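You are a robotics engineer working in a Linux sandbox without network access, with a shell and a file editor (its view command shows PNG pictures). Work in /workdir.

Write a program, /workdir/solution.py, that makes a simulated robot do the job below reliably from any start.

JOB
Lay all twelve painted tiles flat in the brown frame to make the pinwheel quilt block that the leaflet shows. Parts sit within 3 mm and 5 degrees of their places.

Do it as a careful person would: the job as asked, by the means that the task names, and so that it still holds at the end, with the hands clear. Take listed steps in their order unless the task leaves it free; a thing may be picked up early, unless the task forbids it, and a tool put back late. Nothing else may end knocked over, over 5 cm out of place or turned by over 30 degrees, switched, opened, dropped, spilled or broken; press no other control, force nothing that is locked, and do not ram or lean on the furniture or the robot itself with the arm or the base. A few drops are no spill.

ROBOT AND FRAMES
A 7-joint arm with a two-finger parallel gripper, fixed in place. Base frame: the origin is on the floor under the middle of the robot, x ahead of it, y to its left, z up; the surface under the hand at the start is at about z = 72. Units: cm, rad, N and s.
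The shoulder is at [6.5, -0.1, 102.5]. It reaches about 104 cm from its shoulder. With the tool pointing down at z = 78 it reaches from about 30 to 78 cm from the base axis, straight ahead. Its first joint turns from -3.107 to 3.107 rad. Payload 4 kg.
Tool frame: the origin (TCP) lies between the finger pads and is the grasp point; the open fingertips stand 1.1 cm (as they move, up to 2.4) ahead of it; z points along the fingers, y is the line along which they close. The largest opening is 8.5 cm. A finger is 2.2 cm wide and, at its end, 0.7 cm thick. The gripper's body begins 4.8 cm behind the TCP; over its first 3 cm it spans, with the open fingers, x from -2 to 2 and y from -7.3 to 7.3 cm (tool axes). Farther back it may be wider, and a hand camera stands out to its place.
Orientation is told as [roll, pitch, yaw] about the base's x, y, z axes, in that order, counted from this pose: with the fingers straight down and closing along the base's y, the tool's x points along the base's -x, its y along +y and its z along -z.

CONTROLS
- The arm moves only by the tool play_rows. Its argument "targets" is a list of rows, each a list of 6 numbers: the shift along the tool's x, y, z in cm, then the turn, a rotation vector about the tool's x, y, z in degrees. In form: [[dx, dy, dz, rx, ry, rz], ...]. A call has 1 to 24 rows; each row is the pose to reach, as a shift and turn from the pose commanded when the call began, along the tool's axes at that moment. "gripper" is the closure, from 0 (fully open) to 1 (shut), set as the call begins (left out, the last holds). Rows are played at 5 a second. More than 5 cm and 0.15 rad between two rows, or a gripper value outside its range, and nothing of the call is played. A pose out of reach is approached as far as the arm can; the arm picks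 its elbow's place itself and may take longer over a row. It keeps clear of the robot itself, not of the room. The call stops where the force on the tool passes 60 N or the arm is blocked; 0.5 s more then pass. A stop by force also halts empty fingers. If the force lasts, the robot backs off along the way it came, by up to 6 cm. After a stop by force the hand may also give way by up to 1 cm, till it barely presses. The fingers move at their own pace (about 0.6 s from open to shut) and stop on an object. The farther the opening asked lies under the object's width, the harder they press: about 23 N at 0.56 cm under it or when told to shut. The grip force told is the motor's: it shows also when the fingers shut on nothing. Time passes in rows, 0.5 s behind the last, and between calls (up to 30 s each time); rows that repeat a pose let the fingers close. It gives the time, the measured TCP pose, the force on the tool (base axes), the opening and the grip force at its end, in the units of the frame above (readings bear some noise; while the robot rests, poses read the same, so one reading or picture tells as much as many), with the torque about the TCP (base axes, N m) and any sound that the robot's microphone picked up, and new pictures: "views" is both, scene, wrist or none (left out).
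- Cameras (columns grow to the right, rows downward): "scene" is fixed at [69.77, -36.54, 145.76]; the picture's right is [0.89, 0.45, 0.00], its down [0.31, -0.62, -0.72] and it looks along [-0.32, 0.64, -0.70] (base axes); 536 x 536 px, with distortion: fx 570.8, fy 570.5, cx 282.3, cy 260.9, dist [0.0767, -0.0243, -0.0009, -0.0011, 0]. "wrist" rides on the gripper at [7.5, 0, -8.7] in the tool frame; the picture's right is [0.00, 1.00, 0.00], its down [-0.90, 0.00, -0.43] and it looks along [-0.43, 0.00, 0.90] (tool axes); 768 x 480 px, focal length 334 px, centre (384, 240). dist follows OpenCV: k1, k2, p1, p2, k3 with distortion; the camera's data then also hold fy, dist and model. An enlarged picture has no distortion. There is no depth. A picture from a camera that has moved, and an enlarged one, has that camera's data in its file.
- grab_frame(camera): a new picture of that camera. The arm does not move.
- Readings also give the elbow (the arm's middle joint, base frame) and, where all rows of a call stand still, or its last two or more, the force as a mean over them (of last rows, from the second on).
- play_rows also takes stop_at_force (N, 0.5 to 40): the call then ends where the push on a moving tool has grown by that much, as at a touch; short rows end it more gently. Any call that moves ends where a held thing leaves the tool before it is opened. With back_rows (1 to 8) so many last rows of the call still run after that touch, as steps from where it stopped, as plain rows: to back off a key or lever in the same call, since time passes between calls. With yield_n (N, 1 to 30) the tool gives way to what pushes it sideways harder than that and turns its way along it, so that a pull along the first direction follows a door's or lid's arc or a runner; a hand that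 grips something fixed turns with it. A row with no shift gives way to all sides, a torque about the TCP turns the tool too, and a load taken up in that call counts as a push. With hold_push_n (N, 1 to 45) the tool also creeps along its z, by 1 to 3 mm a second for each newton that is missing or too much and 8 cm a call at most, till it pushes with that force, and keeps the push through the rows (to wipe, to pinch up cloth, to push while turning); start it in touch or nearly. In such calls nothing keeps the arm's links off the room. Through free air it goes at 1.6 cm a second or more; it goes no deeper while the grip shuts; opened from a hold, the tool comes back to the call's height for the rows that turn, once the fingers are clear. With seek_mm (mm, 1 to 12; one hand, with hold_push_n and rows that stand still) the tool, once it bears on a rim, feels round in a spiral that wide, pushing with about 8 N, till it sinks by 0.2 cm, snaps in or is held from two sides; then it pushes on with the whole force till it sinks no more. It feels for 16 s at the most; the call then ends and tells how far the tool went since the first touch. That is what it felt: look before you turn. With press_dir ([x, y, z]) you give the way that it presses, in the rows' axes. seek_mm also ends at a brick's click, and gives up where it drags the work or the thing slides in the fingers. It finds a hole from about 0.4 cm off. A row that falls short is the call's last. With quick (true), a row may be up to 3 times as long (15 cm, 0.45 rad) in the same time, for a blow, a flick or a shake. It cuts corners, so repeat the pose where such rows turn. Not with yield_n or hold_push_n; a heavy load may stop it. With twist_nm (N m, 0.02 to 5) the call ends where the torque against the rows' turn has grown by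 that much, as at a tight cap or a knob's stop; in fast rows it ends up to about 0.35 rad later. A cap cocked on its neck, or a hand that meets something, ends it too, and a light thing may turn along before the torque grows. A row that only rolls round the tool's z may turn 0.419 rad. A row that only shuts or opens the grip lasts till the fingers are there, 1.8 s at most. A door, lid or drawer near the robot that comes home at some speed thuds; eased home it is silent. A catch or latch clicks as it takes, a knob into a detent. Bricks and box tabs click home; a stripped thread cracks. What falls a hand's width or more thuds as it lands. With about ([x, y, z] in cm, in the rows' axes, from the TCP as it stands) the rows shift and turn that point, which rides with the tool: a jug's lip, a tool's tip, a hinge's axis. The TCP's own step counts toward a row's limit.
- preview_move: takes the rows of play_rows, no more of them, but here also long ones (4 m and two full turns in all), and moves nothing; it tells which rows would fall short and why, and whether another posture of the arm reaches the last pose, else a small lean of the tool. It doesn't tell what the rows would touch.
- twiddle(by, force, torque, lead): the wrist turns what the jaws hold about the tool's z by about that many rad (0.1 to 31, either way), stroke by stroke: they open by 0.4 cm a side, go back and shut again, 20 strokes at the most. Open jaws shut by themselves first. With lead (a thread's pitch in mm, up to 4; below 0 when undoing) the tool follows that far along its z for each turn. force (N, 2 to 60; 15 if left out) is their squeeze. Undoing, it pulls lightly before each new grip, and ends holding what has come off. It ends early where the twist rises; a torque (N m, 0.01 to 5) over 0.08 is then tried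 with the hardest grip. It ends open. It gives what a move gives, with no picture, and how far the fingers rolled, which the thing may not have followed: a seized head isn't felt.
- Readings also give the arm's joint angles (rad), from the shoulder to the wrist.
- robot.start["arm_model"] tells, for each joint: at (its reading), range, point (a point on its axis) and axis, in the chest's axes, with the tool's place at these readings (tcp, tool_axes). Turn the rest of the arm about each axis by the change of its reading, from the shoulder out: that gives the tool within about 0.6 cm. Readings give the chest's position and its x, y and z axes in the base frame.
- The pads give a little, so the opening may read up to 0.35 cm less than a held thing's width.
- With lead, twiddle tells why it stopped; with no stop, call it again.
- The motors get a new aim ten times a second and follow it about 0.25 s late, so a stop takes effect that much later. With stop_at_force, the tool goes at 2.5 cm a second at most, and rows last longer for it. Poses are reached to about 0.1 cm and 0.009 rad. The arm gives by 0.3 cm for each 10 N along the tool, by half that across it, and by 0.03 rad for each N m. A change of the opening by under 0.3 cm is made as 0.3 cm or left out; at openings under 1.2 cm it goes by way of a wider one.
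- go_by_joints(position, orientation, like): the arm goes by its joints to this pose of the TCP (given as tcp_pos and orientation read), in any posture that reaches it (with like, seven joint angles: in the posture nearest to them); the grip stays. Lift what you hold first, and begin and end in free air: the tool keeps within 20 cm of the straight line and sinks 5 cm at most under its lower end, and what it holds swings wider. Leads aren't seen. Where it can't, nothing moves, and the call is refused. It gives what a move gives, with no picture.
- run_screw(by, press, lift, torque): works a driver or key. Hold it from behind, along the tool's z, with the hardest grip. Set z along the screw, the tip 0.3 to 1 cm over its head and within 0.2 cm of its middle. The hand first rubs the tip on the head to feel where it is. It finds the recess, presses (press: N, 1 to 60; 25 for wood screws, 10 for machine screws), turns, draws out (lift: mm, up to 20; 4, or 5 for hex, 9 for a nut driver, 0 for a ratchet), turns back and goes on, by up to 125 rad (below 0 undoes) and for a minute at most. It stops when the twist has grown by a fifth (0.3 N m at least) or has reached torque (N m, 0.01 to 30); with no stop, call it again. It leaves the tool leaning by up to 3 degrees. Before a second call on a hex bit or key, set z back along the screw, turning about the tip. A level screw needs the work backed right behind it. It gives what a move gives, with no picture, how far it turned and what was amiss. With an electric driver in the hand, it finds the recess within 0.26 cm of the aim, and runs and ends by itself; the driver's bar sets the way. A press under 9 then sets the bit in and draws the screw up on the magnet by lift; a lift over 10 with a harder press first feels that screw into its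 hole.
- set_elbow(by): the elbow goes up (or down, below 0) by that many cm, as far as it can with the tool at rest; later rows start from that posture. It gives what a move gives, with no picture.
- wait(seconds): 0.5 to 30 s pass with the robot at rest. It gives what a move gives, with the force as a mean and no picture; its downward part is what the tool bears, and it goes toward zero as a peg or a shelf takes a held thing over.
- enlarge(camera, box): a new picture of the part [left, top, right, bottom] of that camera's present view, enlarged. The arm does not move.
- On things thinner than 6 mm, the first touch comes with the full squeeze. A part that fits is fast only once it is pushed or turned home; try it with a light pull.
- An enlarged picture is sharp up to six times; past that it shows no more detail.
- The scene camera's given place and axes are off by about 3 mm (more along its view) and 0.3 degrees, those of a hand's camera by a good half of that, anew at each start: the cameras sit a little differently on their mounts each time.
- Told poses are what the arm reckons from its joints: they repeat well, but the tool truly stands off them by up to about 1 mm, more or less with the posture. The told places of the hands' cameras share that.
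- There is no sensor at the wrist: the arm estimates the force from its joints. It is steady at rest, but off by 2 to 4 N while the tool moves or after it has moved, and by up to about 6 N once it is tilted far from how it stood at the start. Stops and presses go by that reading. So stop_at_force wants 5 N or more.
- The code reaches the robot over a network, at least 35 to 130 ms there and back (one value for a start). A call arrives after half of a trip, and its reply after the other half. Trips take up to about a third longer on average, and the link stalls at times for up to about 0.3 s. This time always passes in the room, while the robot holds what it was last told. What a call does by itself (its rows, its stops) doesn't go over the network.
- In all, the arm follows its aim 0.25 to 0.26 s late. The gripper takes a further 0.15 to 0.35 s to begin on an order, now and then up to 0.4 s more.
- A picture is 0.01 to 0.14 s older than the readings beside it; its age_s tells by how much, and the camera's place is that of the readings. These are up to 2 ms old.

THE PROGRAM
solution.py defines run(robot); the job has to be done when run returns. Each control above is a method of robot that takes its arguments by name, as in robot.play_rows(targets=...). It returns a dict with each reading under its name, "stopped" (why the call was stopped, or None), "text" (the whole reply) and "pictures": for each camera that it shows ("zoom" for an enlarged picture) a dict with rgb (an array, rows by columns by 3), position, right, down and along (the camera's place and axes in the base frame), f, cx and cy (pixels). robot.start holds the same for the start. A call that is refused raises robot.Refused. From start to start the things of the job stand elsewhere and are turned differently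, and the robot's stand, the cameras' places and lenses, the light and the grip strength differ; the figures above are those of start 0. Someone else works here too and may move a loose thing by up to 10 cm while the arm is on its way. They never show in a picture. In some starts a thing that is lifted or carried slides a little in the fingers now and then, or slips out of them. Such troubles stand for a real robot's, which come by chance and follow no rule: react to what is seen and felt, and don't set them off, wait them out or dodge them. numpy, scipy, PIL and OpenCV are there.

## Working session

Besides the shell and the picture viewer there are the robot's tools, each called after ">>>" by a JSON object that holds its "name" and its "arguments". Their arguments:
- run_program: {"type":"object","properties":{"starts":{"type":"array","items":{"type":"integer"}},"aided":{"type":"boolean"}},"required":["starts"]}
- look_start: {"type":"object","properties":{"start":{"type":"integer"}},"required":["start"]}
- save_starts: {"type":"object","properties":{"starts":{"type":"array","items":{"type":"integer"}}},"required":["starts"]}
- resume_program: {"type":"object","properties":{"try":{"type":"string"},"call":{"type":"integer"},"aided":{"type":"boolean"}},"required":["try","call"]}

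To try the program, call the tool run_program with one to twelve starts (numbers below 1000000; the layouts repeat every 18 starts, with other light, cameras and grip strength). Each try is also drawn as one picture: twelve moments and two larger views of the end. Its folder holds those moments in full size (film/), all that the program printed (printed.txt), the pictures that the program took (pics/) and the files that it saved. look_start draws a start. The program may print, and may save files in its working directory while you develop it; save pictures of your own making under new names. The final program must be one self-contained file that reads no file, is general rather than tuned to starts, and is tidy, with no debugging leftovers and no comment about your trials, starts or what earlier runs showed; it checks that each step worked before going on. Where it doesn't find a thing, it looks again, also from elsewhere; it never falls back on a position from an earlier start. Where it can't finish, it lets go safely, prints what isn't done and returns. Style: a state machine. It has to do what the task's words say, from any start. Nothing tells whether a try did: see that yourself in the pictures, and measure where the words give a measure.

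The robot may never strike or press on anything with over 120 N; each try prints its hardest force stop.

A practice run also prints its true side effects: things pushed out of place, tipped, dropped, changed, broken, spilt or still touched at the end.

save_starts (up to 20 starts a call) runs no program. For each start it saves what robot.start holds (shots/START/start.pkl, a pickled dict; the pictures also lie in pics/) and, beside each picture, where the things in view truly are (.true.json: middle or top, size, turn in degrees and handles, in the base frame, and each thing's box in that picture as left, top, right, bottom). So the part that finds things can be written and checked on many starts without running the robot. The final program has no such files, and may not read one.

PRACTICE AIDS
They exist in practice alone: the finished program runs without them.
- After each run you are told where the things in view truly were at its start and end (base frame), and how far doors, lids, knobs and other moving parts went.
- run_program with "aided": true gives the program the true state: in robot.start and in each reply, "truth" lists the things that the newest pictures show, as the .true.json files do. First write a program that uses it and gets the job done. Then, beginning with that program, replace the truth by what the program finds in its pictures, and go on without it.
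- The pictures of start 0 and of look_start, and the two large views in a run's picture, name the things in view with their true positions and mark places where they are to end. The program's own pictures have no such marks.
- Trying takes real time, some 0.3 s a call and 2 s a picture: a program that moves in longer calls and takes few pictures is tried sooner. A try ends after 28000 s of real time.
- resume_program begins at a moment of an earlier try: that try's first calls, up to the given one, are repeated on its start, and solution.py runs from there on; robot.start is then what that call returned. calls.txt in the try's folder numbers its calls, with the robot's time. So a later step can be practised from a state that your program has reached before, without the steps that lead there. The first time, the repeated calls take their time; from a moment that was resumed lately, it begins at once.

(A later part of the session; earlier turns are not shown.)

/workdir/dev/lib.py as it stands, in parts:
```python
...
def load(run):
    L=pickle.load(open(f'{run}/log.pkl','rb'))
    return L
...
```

```bash
cd /workdir && cat dev/mk.sh dev/rec.py dev/dbg.py dev/sub.py dev/replay.py dev/t8.py dev/calls.py; echo ------; cat dev/t9.py dev/t10.py dev/t6.py dev/lib.py
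```

```text
#!/bin/sh
cd /workdir
if [ "$1" = final ]; then cat src/[a-z]_*.py > solution.py; else cat src/[a-z]_*.py dev/rec.py dev/dbg.py $1 > solution.py; fi
python3 -c "import solution" && wc -l solution.py; rm -rf __pycache__

# ======== development only: record everything
import pickle, time, traceback
np.set_printoptions(precision=2, suppress=True, linewidth=200)
class Rec:
    def __init__(s, robot):
        s.r=robot; s.Refused=robot.Refused; s.start=robot.start; s.log=[('start',{},s.pack(robot.start))]; s.truth=robot.start.get('truth'); s.t=0
    def pack(s,r):
        r=dict(r); r['pictures']={k:dict(p,rgb=cv2.imencode('.png',p['rgb'])[1]) for k,p in (r.get('pictures') or {}).items()}; return r
    def __getattr__(s,n):
        def f(**kw):
            t0=time.time(); r=getattr(s.r,n)(**kw); r['real']=time.time()-t0; s.log.append((n,kw,s.pack(r)))
            if r.get('truth'): s.truth=r['truth']
            s.t=r.get('time_s',s.t)
            if r.get('stopped'): print(f'   [{len(s.log)-1}] stopped:',str(r['stopped'])[:90])
            return r
        return f
    def save(s): pickle.dump(s.log,open('log.pkl','wb')); print('cpu',round(time.process_time()),{k:round(sum(l[2].get('real',0) for l in s.log if l[0]==k)) for k in ('play_rows','grab_frame')})
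def _tt(t):
    y=np.radians(t['yaw']); c=np.array(t['centre'])+[0,0,.7]
    if 'strip' in t['name']: u=Tile('blue',Pose.level(c,y))
    elif 'tri' in t['name']: u=Tile(t['name'].split()[0],Pose.level(c+heading(y+np.radians(225))*TRIANGLE_HEIGHT/2,y+np.radians(135)))
    else: return None
    u.tilt=t['tilt']; return u
def _f(v,n=2): return '('+' '.join(f'{x:.{n}f}' for x in np.atleast_1d(v))+')'
def _err(job,tile):
    T=job.robot.truth
    if not T: return ''
    us=[u for u in map(_tt,T) if u and u.colour==tile.colour]
    if not us: return 'no truth'
    u=min(us,key=lambda u:norm(u.pose.p-tile.pose.p))
    return f"err{_f(tile.pose.p-u.pose.p)} dyaw {np.degrees(wrap(tile.pose.yaw-u.pose.yaw,np.pi)):.1f} tilt {np.degrees(tile.pose.tilt):.0f}/{u.tilt}"
def _off(job,n,pose):
    o=(job.table.frame.pose@DESIGN[n].place).inverse()@pose
    return f"{_f(o.p)} {np.degrees(wrap(o.yaw,np.pi)):.1f}d t{np.degrees(o.tilt):.1f}"
def _gaps(job,n,tile):
    a=tile.top()[:,:2]; g=[float(gap_between(a,t.top()[:,:2])) for k,t in job.table.laid.items() if k!=n]+[float(gap_between(a,r.top()[:,:2])) for r in job.table.frame.rails() if tile.colour=='blue']
    return _f([x for x in g if x<.6])
_Q=[]
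_ff=fit_from
def fit_from(*a,**k):
    q=_ff(*a,**k); _Q.append(q); return q
_rb=Table.refit_block
def _rb2(s,*a,**k):
    q=_rb(s,*a,**k); _Q.append(q); return q
Table.refit_block=_rb2
def _trace(name):
    f=getattr(Job,name)
    def g(j):
        i=len(j.robot.log); _Q.clear(); t0=time.process_time()
        try: nx=f(j)
        except Stopped: print(f'[{i}] {name} STOPPED',j.arm.pose.p,j.arm.opening,j.arm.squeeze); raise
        n=getattr(nx,'__name__',None); x=''
        if name=='calibrate_camera': x=f'{j.mount.p} {j.table.frame.pose.p} {np.degrees(j.table.frame.pose.yaw):.2f}'
        if name in('survey','recover'): x=' '.join(t.colour[0] for t in j.table.loose) if j.table else ''
        if name=='choose' and n=='inspect': x=f'slot {j.number} {j.tile.colour} {_f(j.tile.pose.p,1)} cost {j.grasp.cost:.2f}'
        if name=='inspect' and n=='pick':
            r=turn_vector((j.tile.pose.inverse()@j.grasp.tool).R@DOWN@turn(-UP*Pose(R=(j.tile.pose.inverse()@j.grasp.tool).R@DOWN).yaw))
            x=f'q{_Q[-1]:.2f} {_err(j,j.tile)} cost {j.grasp.cost:.2f} rp{_f(np.degrees(r[:2]),0)} swing {j.arm.swing(j.grasp.tool):.1f}'
        if name=='pick': x=f'w {j.arm.opening} f {j.arm.squeeze}'
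        if name in('align','insert') and j.held and j.number is not None:
            d=j.grasp.held.inverse()@j.held
            x=f'q{_f(_Q[-2:])} hold{_f(d.p)}{_f(np.degrees(turn_vector(d.R)),1)} at {_off(j,j.number,j.tile.pose)} gaps{_gaps(j,j.number,j.tile)}'
            if name=='insert': x+=f" q3 {[l for l in j.robot.log if 'joint angles' in l[2]][-1][2]['joint angles'][2]:.1f} sw {j.arm.swing(j.arm.aim):.1f}"
        if name=='verify' and j.number in j.table.laid: x=f'q{_f(_Q)} {_off(j,j.number,j.table.laid[j.number].pose)} gaps{_gaps(j,j.number,j.table.laid[j.number])} {_err(j,j.table.laid[j.number])}'
        if name=='finish':
            x='\n'+'\n'.join(f'  {k} {_off(j,k,t.pose)} {_f(j.table.misplacement(k))}' for k,t in j.table.laid.items())
        if name not in('carry','release') or n not in('align','verify'): print(f'[{i}] {name}>{n} {x}')
        return nx
    g.__name__=name; setattr(Job,name,g)
for _n in 'find_frame touch_floor calibrate_camera survey choose inspect pick carry align insert release set_aside verify refind_frame recover finish give_up nudge'.split():
    if hasattr(Job,_n): _trace(_n)
def run(robot):
    r=Rec(robot)
    import io,contextlib
    buf=io.StringIO()
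    try:
        with contextlib.redirect_stdout(buf): Job(r).run()
    except Exception: traceback.print_exc()
    open('trace.txt','w').write(buf.getvalue()); r.save(); print(buf.getvalue().splitlines()[-1][:100])
def sub(f,a,b,n=1):
    f='/workdir/'+f; s=open(f).read(); assert s.count(a)>=1,(f,a); open(f,'w').write(s.replace(a,b) if n==0 else s.replace(a,b,n))
# replay a recorded run against the present sources: python3 dev/replay.py RUN [last call]
__name__='x'; exec(open('/workdir/dev/t6.py').read()); exec(open('/workdir/dev/rec.py').read()); exec(open('/workdir/dev/dbg.py').read())
class Done(BaseException): pass
class Replay:
    class Refused(Exception): pass
    def __init__(s,L,last=None):
        s.L=L; s.last=last or len(L)-1; s.start=unpack(L[0][2]); s.log=[L[0]]; s.truth=s.start.get('truth')
    def __getattr__(s,n):
        def f(**kw):
            i=len(s.log)
            if i>s.last: raise Done
            if s.L[i][0]!=n: print('DIVERGED',i,n,s.L[i][0]); raise Done
            s.log.append(s.L[i]); r=unpack(s.L[i][2]); s.truth=r.get('truth') or s.truth
            if 'tcp_pos' in r and n=='play_rows': s.sync=tool_of(r)
            return r
        return f
_play=Arm.play
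def _p2(s,poses,**o):
    ok=True
    for first in range(0,len(poses),24):
        r=s.robot.play_rows(); s.read(r); s.aim=poses[min(first+23,len(poses)-1)]
        if r['stopped']: s.aim=s.pose; return False
        if norm(s.aim.p-s.pose.p)>.5: print('   (off by',s.aim.p-s.pose.p,')'); s.aim=s.pose
    return True
Arm.play=_p2
def replay(run,last=None):
    j=Job(Replay(load(run),last))
    try: j.run()
    except Done: pass
    return j
if sys.argv[0].endswith('replay.py'): replay(sys.argv[1],int(sys.argv[2]) if len(sys.argv)>2 else None)
exec(open('/workdir/dev/replay.py').read())
want=[int(x) for x in sys.argv[2].split(',')]; ims=[]; box=[int(x) for x in sys.argv[3].split(',')] if len(sys.argv)>3 else (134,0,634,340)
sc=float(sys.argv[4]) if len(sys.argv)>4 else 1.5
_look=Job.look; pend=[]
def flush(j):
    for i,v in pend:
        b=j.table.things()+([j.tile] if j.held else []); im=draw(v,[x for x in b if norm(x.pose.p-v.camera.p)<32],b,sc=sc)
        ims.append(label(im[int(box[1]*sc):int(box[3]*sc),int(box[0]*sc):int(box[2]*sc)],i))
    pend.clear()
def look(j):
    v=_look(j); i=len(j.robot.log)-1
    if i in want: pend.append((i,v))
    return v
Job.look=look
_p3=Arm.play
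def p3(s,*a,**k):
    flush(J); return _p3(s,*a,**k)
Arm.play=p3
import io,contextlib
J=Job(Replay(load(sys.argv[1]),max(want))); buf=io.StringIO()
try:
    with contextlib.redirect_stdout(buf): J.run()
except Done: flush(J)
print('\n'.join(x[:200] for x in buf.getvalue().splitlines()[-4:]))
sheet(ims,2)
__name__='x'; exec(open('/workdir/dev/t6.py').read())
L=load(sys.argv[1]); a,b=int(sys.argv[2]),int(sys.argv[3]); ims=[]
for i in range(a,min(b+1,len(L))):
    n,kw,r=L[i]
    if 'tcp_pos' in r: print(i,n,len(kw.get('targets',[])),{k:round(v,2) for k,v in kw.items() if isinstance(v,(int,float))},r['time_s'],r['tcp_pos'],r['orientation'],r['force'],r['gripper_width'],r['finger_force'],(r['stopped'] or '')[:50])
    else:
        f=[t for t in things(L,i) if 'frame' in t['name']]; print(i,n,[(t['centre'],t['yaw'],t['tilt']) for t in f]); ims.append(label(rgb(L,i),i))
if ims: sheet(ims,3 if len(ims)>4 else 2,.66 if len(ims)>4 else .9)
------
exec(open('/workdir/dev/replay.py').read())
import io,contextlib,copy
# collect in-hand views with the prior from the grasp
data=[]
_mh=Job.measure_hold; _pick=Job.pick
def pick(j):
    t=j.tile.pose; i=len(j.robot.log); r=_pick(j)
    j.prior=tool_of(j.robot.log[i+2][2]).inverse()@t; return r
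pick.__name__='pick'; Job.pick=pick
def mh(j,view):
    r=_mh(j,view); data.append((len(j.robot.log)-1,j.tile.colour,j.arm.pose,j.prior,j.held,view.camera,view.grey,j.arm.opening,[(b.colour,b.pose) for b in j.table.block()],j.number)); return r
Job.measure_hold=mh
with contextlib.redirect_stdout(io.StringIO()): J=replay(sys.argv[1],int(sys.argv[2]))
pickle.dump([tuple((x.p,x.R) if isinstance(x,Pose) else [(c,p.p,p.R) for c,p in x] if isinstance(x,list) else x for x in d) for d in data],open(sys.argv[1]+'/hold.pkl','wb'))
__name__='x'; exec(open('/workdir/dev/t6.py').read())
src=open('src/b_vision.py').read(); a=src.index('def measure_edges'); b=src.index('def solve_step'); src=src[a:b]
def variant(g):
    exec(src.replace("slope = np.linalg.norm(shifted(profile, 1) - shifted(profile, -1), axis=2)",f"lin = (profile/255)**{g}; slope = np.linalg.norm(shifted(lin, 1) - shifted(lin, -1), axis=2)"),globals())
for run in sys.argv[1:]:
  L=load(run)
  for i,col,tool,prior,held,cam,grey,w,block,n in pickle.load(open(run+'/hold.pkl','rb')):
    tool,prior,held,cam=(Pose(*x) for x in (tool,prior,held,cam)); v=view_at(L,i,grey); v.camera=cam
    bl=[Frame(Pose(p,R)) if c=='brown' else Tile(c,Pose(p,R)) for c,p,R in block]; out=f'{i} {col:6s}'
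    for g in (0.5,1,2.2):
        variant(g); t=Tile(col,tool@held); fit([t],[v],bl,[.5,.1,.3,.01,.15,.015],[.1,.06,.05,.05]); h=tool.inverse()@t.pose
        s=prior.step_to(h); out+=f' | {s[0]:5.2f} {h.p[1]:5.2f} {s[2]:5.2f} {np.degrees(s[4]):4.1f}'
    print(out)
exec(open('dev/lib.py').read())
def tool_of(r): return Pose(r['tcp_pos'],Rotation.from_euler('xyz',r['orientation']).as_matrix()@turn(UP*np.pi)@DOWN)
def view_at(L,i,grey=USUAL_GREY,mount=Pose()):
    v=View(list(unpack(L[i][2])['pictures'].values())[-1],grey,mount); j=i
    while 'tcp_pos' not in L[j][2]: j-=1
    v.blank_hand(tool_of(L[j][2]),L[j][2]['gripper_width']); return v
def things(L,i):
    t=L[i][2].get('truth') or []
    return t['things'] if isinstance(t,dict) else t
if __name__=='__main__':
  for run in sys.argv[1:]:
    L=load(run); P=pics(L); T={t['name']:t for i in P for t in things(L,i)}
    f=T['block frame']; F=Pose.level((*f['centre'][:2],74.1),np.radians(f['yaw'])); print({k:v for k,v in T['quilt block leaflet'].items() if k!='box'})
    lf=T['quilt block leaflet']; ly=np.radians(lf['yaw'])
    for i in P[-4:-1]:
        v=view_at(L,i); v.learn_grey(F(grid(np.arange(-40,40.),np.arange(-15,12.),[-1.5])))
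        foot=Pose.level((*lf['centre'][:2],72),ly)@Pose((0,-9.6,0)); lp=leaflet_on(foot)
        out=[]
        for pts in (lp.pose(grid(np.arange(-19,19.),[-14.3],[0])),lp.pose(grid(np.arange(-19,19.),np.arange(-13,0.),[0])),foot(grid((-24,24),np.arange(0,6.),[0]))):
            s,seen=v.shades(v.project(pts)); s=s[seen]
            if len(s): out.append(np.round(np.percentile(np.c_[s[:,1],s[:,0]-s[:,1]-(s[:,2]-s[:,1])/2],[20,50,80],axis=0).T.ravel(),2))
        print(i,*out)
import pickle,json,glob,time,sys
for f in sorted(glob.glob('/workdir/src/[a-z]_*.py')): exec(compile(open(f).read(),f,'exec'))
np.set_printoptions(precision=3,suppress=True,linewidth=160)
def truth_tile(t):
    y=np.radians(t['yaw']); c=np.array(t['centre'])+[0,0,.7]
    if 'strip' in t['name']: return Tile('blue',Pose.level(c,y))
    if 'tri' in t['name']: return Tile(t['name'].split()[0],Pose.level(c+heading(y+np.radians(225))*TRIANGLE_HEIGHT/2,y+np.radians(135)))
def draw(view,bodies,others=(),edges=True,sc=1):
    im=np.clip(view.smooth-4,0,255).astype(np.uint8); im=cv2.resize(im,None,fx=sc,fy=sc,interpolation=cv2.INTER_CUBIC)
    cs,_=cv2.findContours(cv2.resize((view.clear<0.5).astype(np.uint8),None,fx=sc,fy=sc,interpolation=cv2.INTER_NEAREST),cv2.RETR_LIST,cv2.CHAIN_APPROX_SIMPLE); cv2.drawContours(im,cs,-1,(255,0,255),1)
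    for b in bodies:
        if edges:
            P,A,m,w=measure_edges(view,b,others,0.05)
            for p,mm,ww in zip((view.project(P)+.5)*sc-.5,m,w): cv2.circle(im,tuple(np.round(p*16).astype(int)),20,(0,255,0) if ww>.3 and abs(mm)<.06 else (255,0,0),-1,cv2.LINE_AA,4)
        else:
            uv=(view.project(b.corners()[:len(b.outline)])+.5)*sc-.5
            cv2.polylines(im,[np.round(uv*16).astype(np.int32)],True,(0,255,0),1,cv2.LINE_AA,4)
    return im
def sheet(ims,nc=2,sc=1,name='dev/v.png'):
    H=max(i.shape[0] for i in ims); W=max(i.shape[1] for i in ims)
    ims=[cv2.copyMakeBorder(i,0,H-i.shape[0],0,W-i.shape[1],0) for i in ims]
    while len(ims)%nc: ims.append(ims[0]*0)
    M=np.vstack([np.hstack(ims[i:i+nc]) for i in range(0,len(ims),nc)])
    cv2.imwrite(name,cv2.resize(M,None,fx=sc,fy=sc,interpolation=cv2.INTER_AREA)[...,::-1])
def load(run):
    L=pickle.load(open(f'{run}/log.pkl','rb'))
    return L
def unpack(r):
    r=dict(r); r['pictures']={k:dict(p,rgb=cv2.imdecode(p['rgb'],1)) for k,p in r['pictures'].items()}; return r
def pics(L): return [i for i,l in enumerate(L) if l[2]['pictures'] and i]
def label(im,t):
    im=im.copy(); cv2.putText(im,str(t),(5,22),0,.7,(255,0,255),2); return im
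def rgb(L,i): return list(unpack(L[i][2])['pictures'].values())[-1]['rgb']
```

View /workdir/start0/pics/000_scene.png

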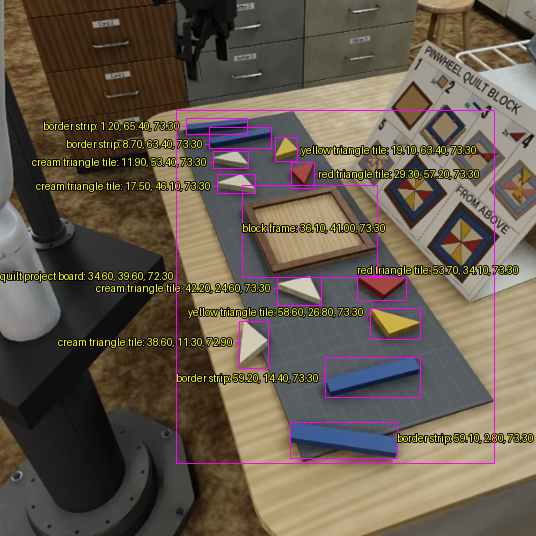

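```bash
cd /workdir && ls runs/011_start0 runs/011_start0/film && head -c 6000 runs/011_start0/trace.txt
```

```text
runs/011_start0:
calls.txt
film
film.png
hold.pkl
log.pkl
pics
printed.txt
solution.py
trace.txt

runs/011_start0/film:
00_0s.png
01_22s.png
02_44s.png
03_79s.png
04_98s.png
05_123s.png
06_147s.png
07_186s.png
08_219s.png
09_270s.png
10_317s.png
11_388s.png
[1] find_frame>touch_floor 
   [7] stopped: stopped in row 9: the force on the tool changed by as much as was asked; the commanded pos
[5] touch_floor>calibrate_camera 
[9] calibrate_camera>survey [ 0.22 -0.   -0.32] [36.08 41.06 74.11] -45.03
[19] survey>choose b b r y c c c b b r y c
[29] choose>inspect slot 0 blue (1.2 65.5 73.9) cost 0.00
[29] inspect>pick q0.99 err(-0.07 0.05 -0.04) dyaw -0.3 tilt 1/0 cost 0.00 rp(0 0) swing -1.0
[33] pick>carry w 2.32 f 21.9
[38] align>align q(1.00 0.90) hold(0.13 0.01 -0.01)(0.0 -0.7 -0.2) at (-0.06 0.02 3.35) -0.6d t1.0 gaps(-0.00 0.14)
[40] align>insert q(0.98 0.81) hold(0.16 -0.01 0.04)(0.0 -0.5 -0.1) at (0.05 0.11 1.65) -0.1d t0.3 gaps(-0.03 0.04)
[41] insert>release q(1.00 0.87) hold(0.06 -0.01 0.05)(0.0 -0.5 -0.2) at (-0.15 -0.18 0.05) -0.1d t0.3 gaps(0.26 0.24) q3 -0.6 sw 1.5
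[47] verify>choose q(1.00 0.86 0.57) (0.04 -0.00 0.00) 0.3d t0.0 gaps(0.05 0.04) err(0.05 0.06 0.04) dyaw 0.3 tilt 0/0
[49] choose>inspect slot 1 blue (8.7 63.5 73.9) cost 0.00
[49] inspect>pick q1.00 err(-0.06 0.07 -0.05) dyaw 0.0 tilt 1/0 cost 0.00 rp(0 0) swing -0.7
[53] pick>carry w 2.32 f 22.4
[58] align>align q(1.00 0.87) hold(0.10 0.04 0.06)(0.0 0.1 -0.2) at (0.13 0.02 4.08) -0.1d t0.1 gaps(0.10 -0.04 0.06)
[60] align>insert q(1.00 0.85) hold(0.10 0.04 0.04)(0.0 -0.3 -0.2) at (0.12 0.16 1.65) 0.3d t0.5 gaps(0.29 -0.03 -0.10)
[61] insert>release q(0.96 0.89) hold(0.04 0.04 0.04)(0.0 0.2 -0.1) at (-0.13 -0.07 0.09) 0.3d t0.6 gaps(0.06 0.22 0.12) q3 -0.3 sw -0.3
[67] verify>choose q(1.00 1.00 0.82) (-0.01 0.07 -0.00) -0.2d t0.0 gaps(0.13 0.10 -0.00) err(-0.05 0.02 0.03) dyaw -0.1 tilt 0/0
[69] choose>inspect slot 2 blue (59.1 2.8 74.1) cost 0.00
[69] inspect>pick q0.98 err(0.02 0.01 -0.00) dyaw -0.5 tilt 2/0 cost 0.00 rp(0 0) swing 0.3
[73] pick>carry w 2.32 f 22.1
[78] align>align q(1.00 0.89) hold(0.05 -0.01 -0.14)(-0.0 1.1 -0.1) at (0.10 0.10 3.81) 0.0d t1.2 gaps(0.14 -0.01 0.00)
[80] align>insert q(1.00 0.88) hold(0.04 0.01 -0.13)(-0.0 0.4 -0.2) at (0.07 0.26 1.62) 0.4d t0.7 gaps(0.34 0.01 -0.22)
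[81] insert>release q(1.00 0.84) hold(0.06 0.03 -0.07)(0.0 0.9 -0.1) at (-0.01 -0.09 0.12) 0.0d t0.6 gaps(-0.04 0.10 0.18) q3 -0.6 sw 1.4
[87] verify>choose q(1.00 1.00 0.99 0.94 0.57) (-0.02 0.07 -0.01) -0.0d t0.1 gaps(0.19 0.11 0.02) err(0.03 0.07 0.01) dyaw -0.1 tilt 0/0
[89] choose>inspect slot 3 blue (59.1 14.4 73.9) cost 0.00
[89] inspect>pick q1.00 err(-0.00 -0.06 -0.00) dyaw -0.0 tilt 1/0 cost 0.00 rp(0 0) swing 0.5
[93] pick>carry w 2.32 f 22.4
[98] align>align q(0.91 0.86) hold(-0.02 0.03 -0.11)(0.0 0.1 -0.0) at (0.07 0.04 3.87) 0.1d t0.5 gaps(0.16 0.09 0.02 0.04)
[100] align>insert q(0.98 0.80) hold(-0.02 0.04 -0.08)(0.0 0.2 0.0) at (0.29 0.22 1.58) 0.6d t0.1 gaps(0.38 0.30 -0.21 -0.20)
[101] insert>release q(1.00 0.78) hold(-0.02 0.04 -0.01)(0.0 0.0 0.1) at (-0.05 -0.10 0.17) 0.1d t0.2 gaps(0.03 -0.05 0.14 0.18) q3 -0.2 sw -0.0
[107] verify>choose q(1.00 1.00 0.96 1.00 0.98) (0.05 0.07 0.00) 0.0d t0.1 gaps(0.16 0.20 0.04 0.01) err(0.04 0.06 0.01) dyaw 0.2 tilt 0/0
[109] choose>inspect slot 4 red (27.2 56.8 73.9) cost 0.00
[109] inspect>pick q1.00 err(-0.01 0.01 0.00) dyaw -0.1 tilt 1/0 cost 0.00 rp(0 0) swing 0.5
[113] pick>carry w 4.16 f 22.5
[118] align>align q(1.00 0.86) hold(-0.19 0.01 -0.21)(-0.1 1.6 -0.3) at (-0.16 -0.01 3.24) 0.1d t1.9 gaps(0.01 0.08)
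[120] align>insert q(1.00 0.82) hold(-0.16 0.00 -0.17)(-0.2 1.9 -0.4) at (0.17 -0.05 1.66) -0.2d t0.2 gaps(0.27 0.29)
[121] insert>release q(1.00 0.84) hold(-0.14 0.02 -0.14)(-0.3 1.7 -0.3) at (-0.06 0.02 0.47) -0.2d t0.1 gaps(0.05 0.17) q3 -0.0 sw -1.0
[127] verify>choose q(1.00 0.94 0.89 1.00 0.97 0.29) (0.03 0.09 0.00) 0.2d t0.1 gaps(0.06 0.27) err(-0.07 0.11 0.01) dyaw 0.2 tilt 0/0
[129] choose>inspect slot 5 red (54.4 32.5 73.5) cost 0.46
[129] inspect>pick q1.00 err(0.01 0.00 0.06) dyaw 0.1 tilt 0/0 cost 0.00 rp(0 0) swing -0.2
[133] pick>carry w 4.16 f 22.3
[138] align>align q(1.00 0.97) hold(0.11 -0.03 -0.25)(-0.1 -1.4 -0.0) at (0.12 -0.07 3.23) 0.2d t1.2 gaps(0.21 0.26 0.12)
[140] align>insert q(1.00 0.96) hold(0.10 -0.02 -0.20)(-0.2 -1.3 -0.1) at (0.35 0.08 1.67) 0.6d t0.1 gaps(0.46 0.30 0.30)
[141] insert>release q(1.00 0.98) hold(0.06 0.02 -0.15)(-0.1 -0.6 -0.0) at (-0.09 0.02 0.45) 0.2d t0.9 gaps(0.13 0.05 0.22) q3 -0.0 sw -0.8
[147] verify>choose q(1.00 0.93 0.89 1.00 0.83 0.97 1.00 0.31) (-0.16 0.05 0.00) 0.3d t0.0 gaps(0.09 -0.02 0.22) err(0.03 -0.00 -0.03) dyaw 0.3 tilt 0/0
[149] choose>inspect slot 6 yellow (21.0 63.8 74.6) cost 0.00
[149] inspect>pick q1.00 err(0.02 0.02 -0.01) dyaw 0.0 tilt 0/0 cost 0.00 rp(-0 0) swing 0.4
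[153] pick>carry w 4.16 f 22.1
[158] align>align q(1.00 0.89) hold(0.13 -0.05 -0.23)(-0.1 -0.8 -0.2) at (0.14 -0.08 3.79) -0.0d t0.8 gaps(0.19 0.21 -0.17 0.21)
[160] align>insert q(1.00 0.93) hold(0.07 -0.03 -0.13)(-0.1 0.1 -0.2) at (0.02 0.19 1.72) 1.0d t0.7 gaps(-0.06 0.28 0.17 0.12)
[161] insert>release q(0.97 0.93) hold(0.06 -0.01 -0.13)(-0.1 -0.6 -0.1) at (0.13 0.09 0.45) 1.1d t0.4 gaps(0.08 0.29 0.08 0.02) q3 -0.4 sw 0.6
[167] verify>choose q(1.00 1.00 0.86 0.91 0.98 0.96 1.00 0.93) (0.08 0.17 -0.00) 0.7d t0.0 gaps(-0.00 0.31 0.26 0.07) err(-0.01 -0.03 -0.01) dyaw -0.3 tilt 0/0
[169] choose>inspect slot 7 yellow (58.7 24.6 73.9) cost 0.00
[169] inspect>pick q1.00 err(-0.06 0.07 0.02) dyaw -0.1 tilt 0/0 cost 0.00 rp(-0 -0) swing -0.4
[173] pick>carry w 4.16 f 22.2
[178] align>align q(1.00 0.95) hold(0.03 0.06 -0.14)(-0.0 0.4 -0.2) at (-0.03 -0.00 3.34) -0.6d t0.6 gaps(0.04 0.19 0.24 0.21 0.25)
[180] align>insert q(0.96 0.93) hold(0.00 0.04 -0.11)(-0.0 0.6 -0.3) at (0.02 -0.08 1.61) 0.0d t0.2 gaps(0.19 0.15 0.16 0.17 0.21)
[181] insert>release q(1.00 0.94) hold(-0.03 0.02 -0.15)(-0.0 0.1 -0.3) at (0.04 0.01 0.47) 0.0d t0.3 gaps(0.14 0.23 0.14 0.27 0.30) q3 0.4 sw -2.5
[187] verify>choose q(0.97 0.91 0.91 1.00 0.88 1.00 0.94 0.96 0.47) (-0.01 0.12 -0.00) 0.5d t0.1 gaps(0.03 0.26 0.18 0.42 0.45) err(0.01 0.11 -0.03) dyaw -0.4 tilt 0/0
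[189] choose>inspect slot 8 
```

```bash
cd /workdir && tail -c +6001 runs/011_start0/trace.txt; cat runs/011_start0/printed.txt | tail -20; echo; grep -v "inspect>pick\|choose>inspect" runs/011_start13/trace.txt | cut -c1-170 | head -60
```

```text
cream (40.2 12.0 73.7) cost 0.00
[189] inspect>pick q0.98 err(-0.05 -0.07 0.31) dyaw 0.9 tilt 8/9 cost 0.00 rp(0 0) swing -1.5
[193] pick>carry w 4.16 f 22.4
[198] align>align q(0.98 0.96) hold(-0.02 -0.03 -0.11)(-0.0 1.1 0.0) at (0.10 0.09 3.31) -0.0d t1.2 gaps(-0.05 0.25 0.13 0.18 -0.16 0.36)
[200] align>insert q(1.00 1.00) hold(0.00 0.01 -0.08)(-0.0 1.1 0.1) at (0.26 -0.09 1.66) 0.4d t0.4 gaps(-0.02 0.10 0.39 0.01 0.11 0.54)
[201] insert>release q(1.00 0.95) hold(-0.01 0.02 -0.07)(-0.1 1.1 0.1) at (0.18 -0.10 0.59) 0.4d t0.3 gaps(0.04 0.09 0.34 0.00 0.07 0.46) q3 0.1 sw -0.9
[207] verify>choose q(0.87 0.91 0.90 1.00 0.89 0.97 0.84 0.95 0.92 1.00 0.28) (0.22 -0.07 0.00) -0.1d t0.0 gaps(0.02 0.08 0.30 0.01 -0.06 0.49) err(-0.02 0.05 0.01) dyaw -0.1 tilt 0/0
[209] choose>inspect slot 9 cream (16.9 48.1 73.9) cost 0.00
[209] inspect>pick q1.00 err(-0.02 0.05 0.00) dyaw -0.4 tilt 0/0 cost 0.00 rp(0 0) swing -1.1
[213] pick>carry w 4.16 f 22.2
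[218] align>align q(0.98 0.88) hold(-0.08 0.03 -0.03)(0.0 -0.1 -0.0) at (-0.01 0.07 4.26) -0.2d t0.1 gaps(0.24 0.06 -0.12 0.35 0.31 0.14 0.41)
[220] align>insert q(0.98 0.92) hold(-0.07 0.04 0.00)(0.1 -0.1 0.0) at (0.11 -0.14 1.71) 0.2d t0.1 gaps(0.05 0.10 0.13 0.25 0.12 0.41 0.28)
[221] insert>release q(1.00 0.92) hold(-0.02 -0.01 0.01)(0.1 -0.3 0.0) at (0.11 -0.06 1.07) 0.3d t0.1 gaps(0.12 0.05 0.07 0.25 0.20 0.36 0.32) q3 -0.3 sw 0.6
[227] verify>choose q(1.00 0.98 0.79 0.97 0.94 0.84 0.97 0.81 0.94 0.87 0.97 1.00 1.00 0.93) (0.16 -0.02 0.00) -0.0d t0.0 gaps(0.13 0.00 -0.00 0.23 0.16 0.34 0.42) err(0.07 0.06 0.03) dyaw -0.0 tilt 0/0
[229] choose>inspect slot 10 cream (11.4 55.7 73.8) cost 0.00
[229] inspect>pick q1.00 err(-0.02 0.08 0.07) dyaw -0.0 tilt 0/0 cost 0.00 rp(0 0) swing -1.3
[233] pick>carry w 4.16 f 21.7
[238] align>align q(0.98 0.80) hold(-0.05 -0.00 -0.11)(0.0 0.4 0.2) at (-0.14 -0.05 3.73) 0.2d t0.5 gaps(0.24 0.29 0.09 0.08 0.17 -0.12 0.22 0.19)
[240] align>insert q(0.96 0.80) hold(-0.04 -0.03 -0.11)(0.1 0.2 0.2) at (0.16 -0.12 1.65) 0.8d t0.2 gaps(0.11 0.14 -0.01 0.39 0.49 0.17 0.53 0.23)
[241] insert>release q(1.00 0.81) hold(-0.02 0.03 -0.09)(0.1 0.8 0.1) at (0.14 -0.08 0.65) 0.2d t0.7 gaps(0.10 0.11 0.07 0.30 0.45 0.10 0.44 0.26) q3 -0.8 sw 2.2
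[247] verify>choose q(0.88 0.94 0.74 1.00 0.95 0.89 1.00 0.87 0.84 0.97 1.00 1.00 1.00 0.89 0.62) (0.08 -0.07 -0.00) -0.1d t0.0 gaps(0.10 0.11 0.03 0.33 0.40 -0.16 0.37 0.20) err(-0.04 0.08 -0.02) dyaw -0.3 tilt 0/0
[249] choose>inspect slot 11 cream (42.3 26.9 74.2) cost 0.00
[249] inspect>pick q1.00 err(-0.02 0.01 0.03) dyaw -0.2 tilt 1/0 cost 0.00 rp(0 0) swing -0.7
[253] pick>carry w 4.16 f 22.0
[258] align>align q(0.87 0.84) hold(-0.08 -0.02 -0.03)(0.0 0.2 0.3) at (0.00 -0.02 3.97) 0.2d t0.2 gaps(0.15 0.14 0.17 0.13 0.22 0.21 0.25 0.16 0.19)
[260] align>insert q(0.98 0.87) hold(-0.08 0.02 -0.02)(0.1 -0.2 0.3) at (-0.02 -0.03 1.63) 0.2d t0.3 gaps(0.14 0.17 0.15 0.12 0.21 0.19 0.24 0.16 0.16)
[261] insert>release q(1.00 0.85) hold(-0.06 -0.03 -0.02)(0.1 -0.3 0.2) at (0.11 -0.01 1.06) 0.1d t0.0 gaps(0.15 0.07 0.27 0.20 0.28 0.20 0.31 0.22 0.27) q3 0.3 sw -2.4
[267] verify>choose q(0.89 1.00 0.88 0.84 0.86 0.55 0.95 0.92 0.86 0.95 1.00 1.00 1.00 1.00 0.55) (0.08 0.04 -0.00) -0.4d t0.1 gaps(0.14 0.06 0.08 0.19 0.19 0.18 0.23 0.17 0.29) err(0.01 0.14 -0.02) dyaw 0.6 tilt 0/0
[269] choose>finish 
All twelve tiles lie in their places.
[269] finish>None 
  0 (0.05 0.08 -0.00) 0.0d t0.0 (0.09 0.00 0.00)
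  1 (0.07 0.04 0.01) -0.1d t0.1 (0.08 0.00 0.01)
  2 (0.04 0.07 0.00) 0.1d t0.1 (0.08 0.00 0.01)
  3 (0.03 0.08 -0.00) 0.1d t0.1 (0.09 0.00 -0.00)
  4 (0.12 0.03 0.01) 0.2d t0.1 (0.13 0.00 0.01)
  5 (-0.19 0.00 -0.00) -0.1d t0.1 (0.19 0.00 0.00)
  6 (0.06 0.16 0.00) 0.6d t0.1 (0.18 0.01 0.01)
  7 (0.02 0.12 -0.00) 0.3d t0.1 (0.13 0.00 0.00)
  8 (0.24 -0.08 -0.00) -0.2d t0.1 (0.26 0.00 0.00)
  9 (0.12 -0.01 0.01) -0.0d t0.1 (0.12 0.00 0.01)
  10 (0.08 -0.07 0.00) -0.1d t0.1 (0.11 0.00 0.01)
  11 (0.07 0.03 -0.00) -0.4d t0.1 (0.07 0.01 0.00)
cpu 32 {'play_rows': 457, 'grab_frame': 117}
  11 (0.07 0.03 -0.00) -0.4d t0.1 (0.07 0.01 0.00)

[1] find_frame>touch_floor 
   [7] stopped: stopped in row 15: the force on the tool changed by as much as was asked; the commanded po
[5] touch_floor>calibrate_camera 
[9] calibrate_camera>survey [-0.11 -0.02  0.28] [49.6  -1.5  74.09] -89.94
[19] survey>choose b b r y c c r c b b y c
   [36] stopped: stopped in row 5: the held thing left the tool; the commanded pose is now the measured one
[33] pick STOPPED [52.8  36.88 79.29] 1.73 0.1
[37] recover>choose c r c b b y c b b r y c
[45] pick>carry w 2.32 f 40.1
[50] align>align q(0.98 0.76) hold(-0.12 0.06 -0.03)(0.0 0.3 -0.1) at (-0.07 0.05 3.32) 0.1d t0.4 gaps(0.03 0.15)
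[52] align>insert q(0.98 0.76) hold(-0.07 0.07 -0.05)(0.0 0.6 -0.0) at (0.07 0.11 1.61) -0.2d t0.1 gaps(-0.05 0.02)
[53] insert>release q(1.00 0.83) hold(-0.10 0.05 -0.07)(0.0 0.5 -0.0) at (-0.21 -0.22 0.07) -0.1d t0.1 gaps(0.30 0.30) q3 0.0 sw -1.5
[59] verify>choose q(0.99) (0.03 0.10 0.01) -0.0d t0.1 gaps(-0.01 0.06) err(0.06 0.08 -0.05) dyaw -0.0 tilt 0/0
[65] pick>carry w 2.32 f 40.1
[70] align>align q(1.00 0.82) hold(-0.01 -0.03 -0.09)(-0.0 -0.3 0.2) at (0.11 -0.00 3.26) -0.1d t0.7 gaps(0.08 -0.02 0.08)
[72] align>insert q(1.00 0.78) hold(-0.05 0.01 -0.05)(-0.0 -0.3 0.3) at (0.09 0.15 1.62) 0.3d t0.3 gaps(0.26 -0.00 -0.09)
[73] insert>release q(0.98 0.79) hold(0.00 -0.02 -0.02)(-0.0 -0.3 0.2) at (-0.14 -0.07 0.09) 0.3d t0.1 gaps(0.05 0.22 0.12) q3 -0.3 sw -0.1
[79] verify>choose q(1.00 1.00) (0.06 0.09 0.00) -0.0d t0.0 gaps(0.21 0.03 -0.01) err(-0.00 0.09 -0.05) dyaw 0.0 tilt 0/0
[85] pick>carry w 2.32 f 39.4
   [89] stopped: stopped in row 3: the held thing left the tool; the commanded pose is now the measured one
[89] carry STOPPED [ 45.96 -29.2   79.98] 1.6 0.1
[90] recover>choose c r b r y c b y c c
[98] pick>carry w 2.32 f 39.9
[103] align>align q(0.98 0.95) hold(0.01 -0.03 -0.05)(-0.0 -0.1 0.1) at (0.01 0.03 3.24) 0.3d t0.2 gaps(0.17 0.06 0.02)
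[105] align>insert q(0.98 0.96) hold(0.06 -0.06 -0.07)(-0.0 0.2 0.0) at (0.03 0.20 1.62) 0.3d t0.1 gaps(0.34 0.05 -0.15)
[106] insert>release q(1.00 0.86) hold(0.03 -0.04 -0.04)(-0.0 0.3 0.2) at (-0.20 -0.04 0.17) 0.2d t0.2 gaps(0.10 0.29 0.10) q3 0.1 sw -1.6
[112] verify>refind_frame q() (0.06 0.11 0.00) 0.0d t0.0 gaps(0.23 0.03 -0.02) err(-0.26 -0.03 0.02) dyaw 2.9 tilt 0/0
[114] refind_frame>verify 
[117] verify>choose q(0.92 0.13 0.06 1.00 0.94 1.00) (0.06 0.07 0.00) -0.1d t0.0 gaps(0.03 0.01) err(0.07 -0.01 -0.04) dyaw 0.3 tilt 0/0
[123] pick>carry w 2.32 f 39.6
[128] align>align q(1.00 0.87) hold(0.04 0.01 -0.12)(0.0 -0.4 0.1) at (-0.00 0.10 3.25) 0.1d t0.5 gaps(-0.05 0.12 0.09 -0.03)
[130] align>insert q(1.00 0.92) hold(0.02 -0.04 -0.11)(0.0 -0.3 0.0) at (0.31 0.37 1.65) 0.8d t0.3 gaps(0.28 0.42 -0.23 -0.38)
[131] insert>release q(1.00 0.83) hold(0.05 -0.02 -0.13)(0.0 -0.6 0.0) at (0.05 0.05 0.47) 0.1d t0.3 gaps(-0.11 0.17 0.04 0.03) q3 -0.4 sw -0.4
[137] verify>choose q(1.00 1.00 1.00 0.94) (0.06 0.03 0.00) 0.2d t0.0 gaps(0.01 0.19 0.03 0.04) err(0.03 -0.01 0.02) dyaw 0.4 tilt 0/0
[145] pick>carry w 2.32 f 39.3
[151] align>align q(0.98 0.90) hold(0.10 0.01 -0.29)(0.0 -2.0 0.1) at (-0.02 0.03 3.18) -0.3d t2.0 gaps(-0.12 0.11 0.10 0.02)
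[153] align>insert q(0.98 0.86) hold(0.09 0.02 -0.27)(-0.0 -2.1 0.1) at (0.46 0.08 1.53) 0.1d t0.2 gaps(0.36 0.21 -0.37 -0.00)
[154] insert>release q(1.00 0.58) hold(0.08 -0.02 -0.32)(-0.0 -2.5 0.1) at (0.05 -0.01 0.07) 0.1d t0.4 gaps(-0.07 0.12 0.04 0.09) q3 -0.4 sw 0.0
[160] verify>choose q(1.00 1.00 1.00 0.99 0.88) (0.09 0.10 -0.00) -0.1d t0.0 gaps(0.12 0.20 0.00 -0.02) err(0.08 0.02 -0.02) dyaw 0.4 tilt 0/0
[162] inspect>choose 
[168] pick>carry w 4.16 f 39.8
[173] align>align q(1.00 0.98) hold(-0.06 0.00 -0.17)(0.0 0.6 0.1) at (-0.10 -0.17 3.33) 0.3d t0.8 gaps(0.02 0.13)
[175] align>insert q(1.00 0.97) hold(-0.15 0.05 -0.10)(0.1 0.8 0.1) at (0.20 -0.22 1.71) 0.1d t0.2 gaps(0.20 0.37)
[176] insert>release q(1.00 0.91) hold(-0.16 0.03 -0.37)(-0.0 1.2 0.1) at (0.03 -0.07 0.27) 0.2d t0.6 gaps(0.18 0.14) q3 -0.1 sw -1.1
[182] verify>choose q(1.00 0.94 1.00 1.00 0.95 1.00) (0.02 0.06 0.00) 0.2d t0.1 gaps(0.24 0.04) err(0.01 0.04 -0.03) dyaw 0.7 tilt 0/0
[188] pick>choose w 5.76 f 0.0
[197] pick>choose w 5.76 f 0.1
[206] pick>choose w 5.76 f 0.1
[215] pick>choose w 5.79 f 0.0
   [225] stopped: stopped in row 6: the force on the tool changed by as much as was asked; the commanded pos
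[224] pick>choose w 5.76 f 0.1
[233] pick>choose w 5.76 f 0.1
[242] pick>choose w 5.76 f 0.1
[251] pick>choose w 5.79 f 0.0
[260] pick>choose w 5.79 f 0.0
[269] pick>choose w 5.76 f 0.1
[278] pick>choose w 5.76 f 0.1
   [288] stopped: stopped in row 6: the force on the tool changed by as much as was asked; the commanded pos
[287] pick>choose w 5.76 f 0.1
[292] choose>give_up 
```

View /workdir/runs/011_start0/film.png

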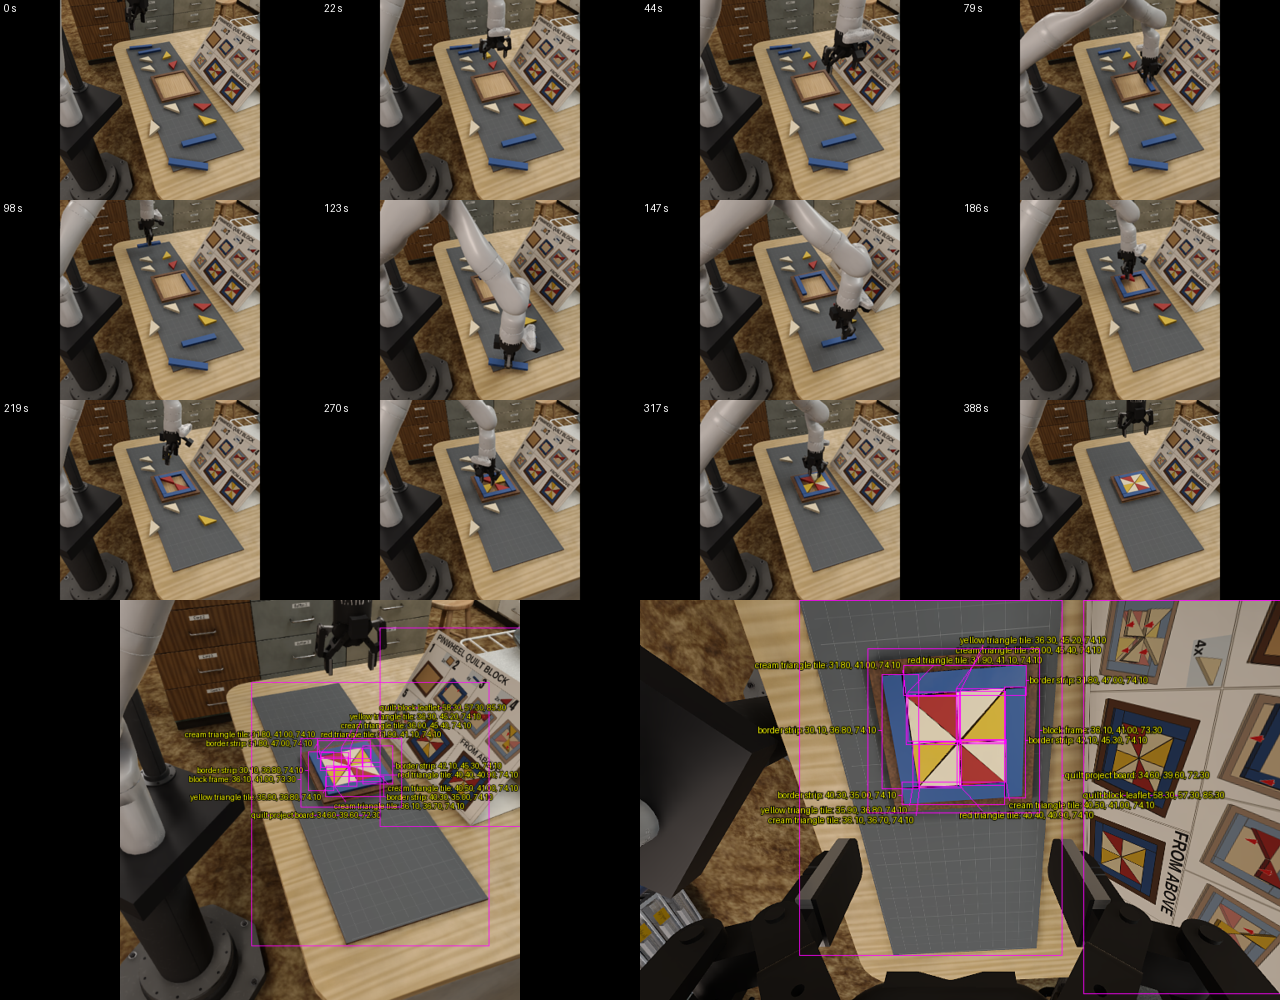

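```bash
cd /workdir && head -8 runs/011_start0/calls.txt; tail -5 runs/011_start0/calls.txt; python3 - <<'E'
import pickle
L=pickle.load(open('runs/011_start0/log.pkl','rb'))
print(len(L),[l[0] for l in L[-5:]])
print(L[-1][2].keys())
E
grep -n "enlarge" -r dev/*.py | head
```

```text
1 0.1 s grab_frame
2 10.7 s go_by_joints
3 11.7 s play_rows
4 11.8 s grab_frame
5 15.0 s play_rows
6 16.1 s play_rows
7 18.6 s play_rows
8 20.0 s play_rows
269 379.7 s play_rows
270 379.8 s grab_frame
271 385.1 s play_rows
272 385.2 s grab_frame
273 387.9 s play_rows
274 ['play_rows', 'grab_frame', 'play_rows', 'grab_frame', 'play_rows']
dict_keys(['stopped', 'text', 'time_s', 'tcp_pos', 'orientation', 'force', 'wrist_torque', 'gripper_width', 'finger_force', 'joint angles', 'elbow', "joints allow a turn about the tool's z of", 'chest position', 'chest axes', 'truth', 'pictures', 'real'])
dev/base.py:30:        r=s.r.grab_frame(camera='wrist') if box is None else s.r.enlarge(camera='wrist',box=box)
```

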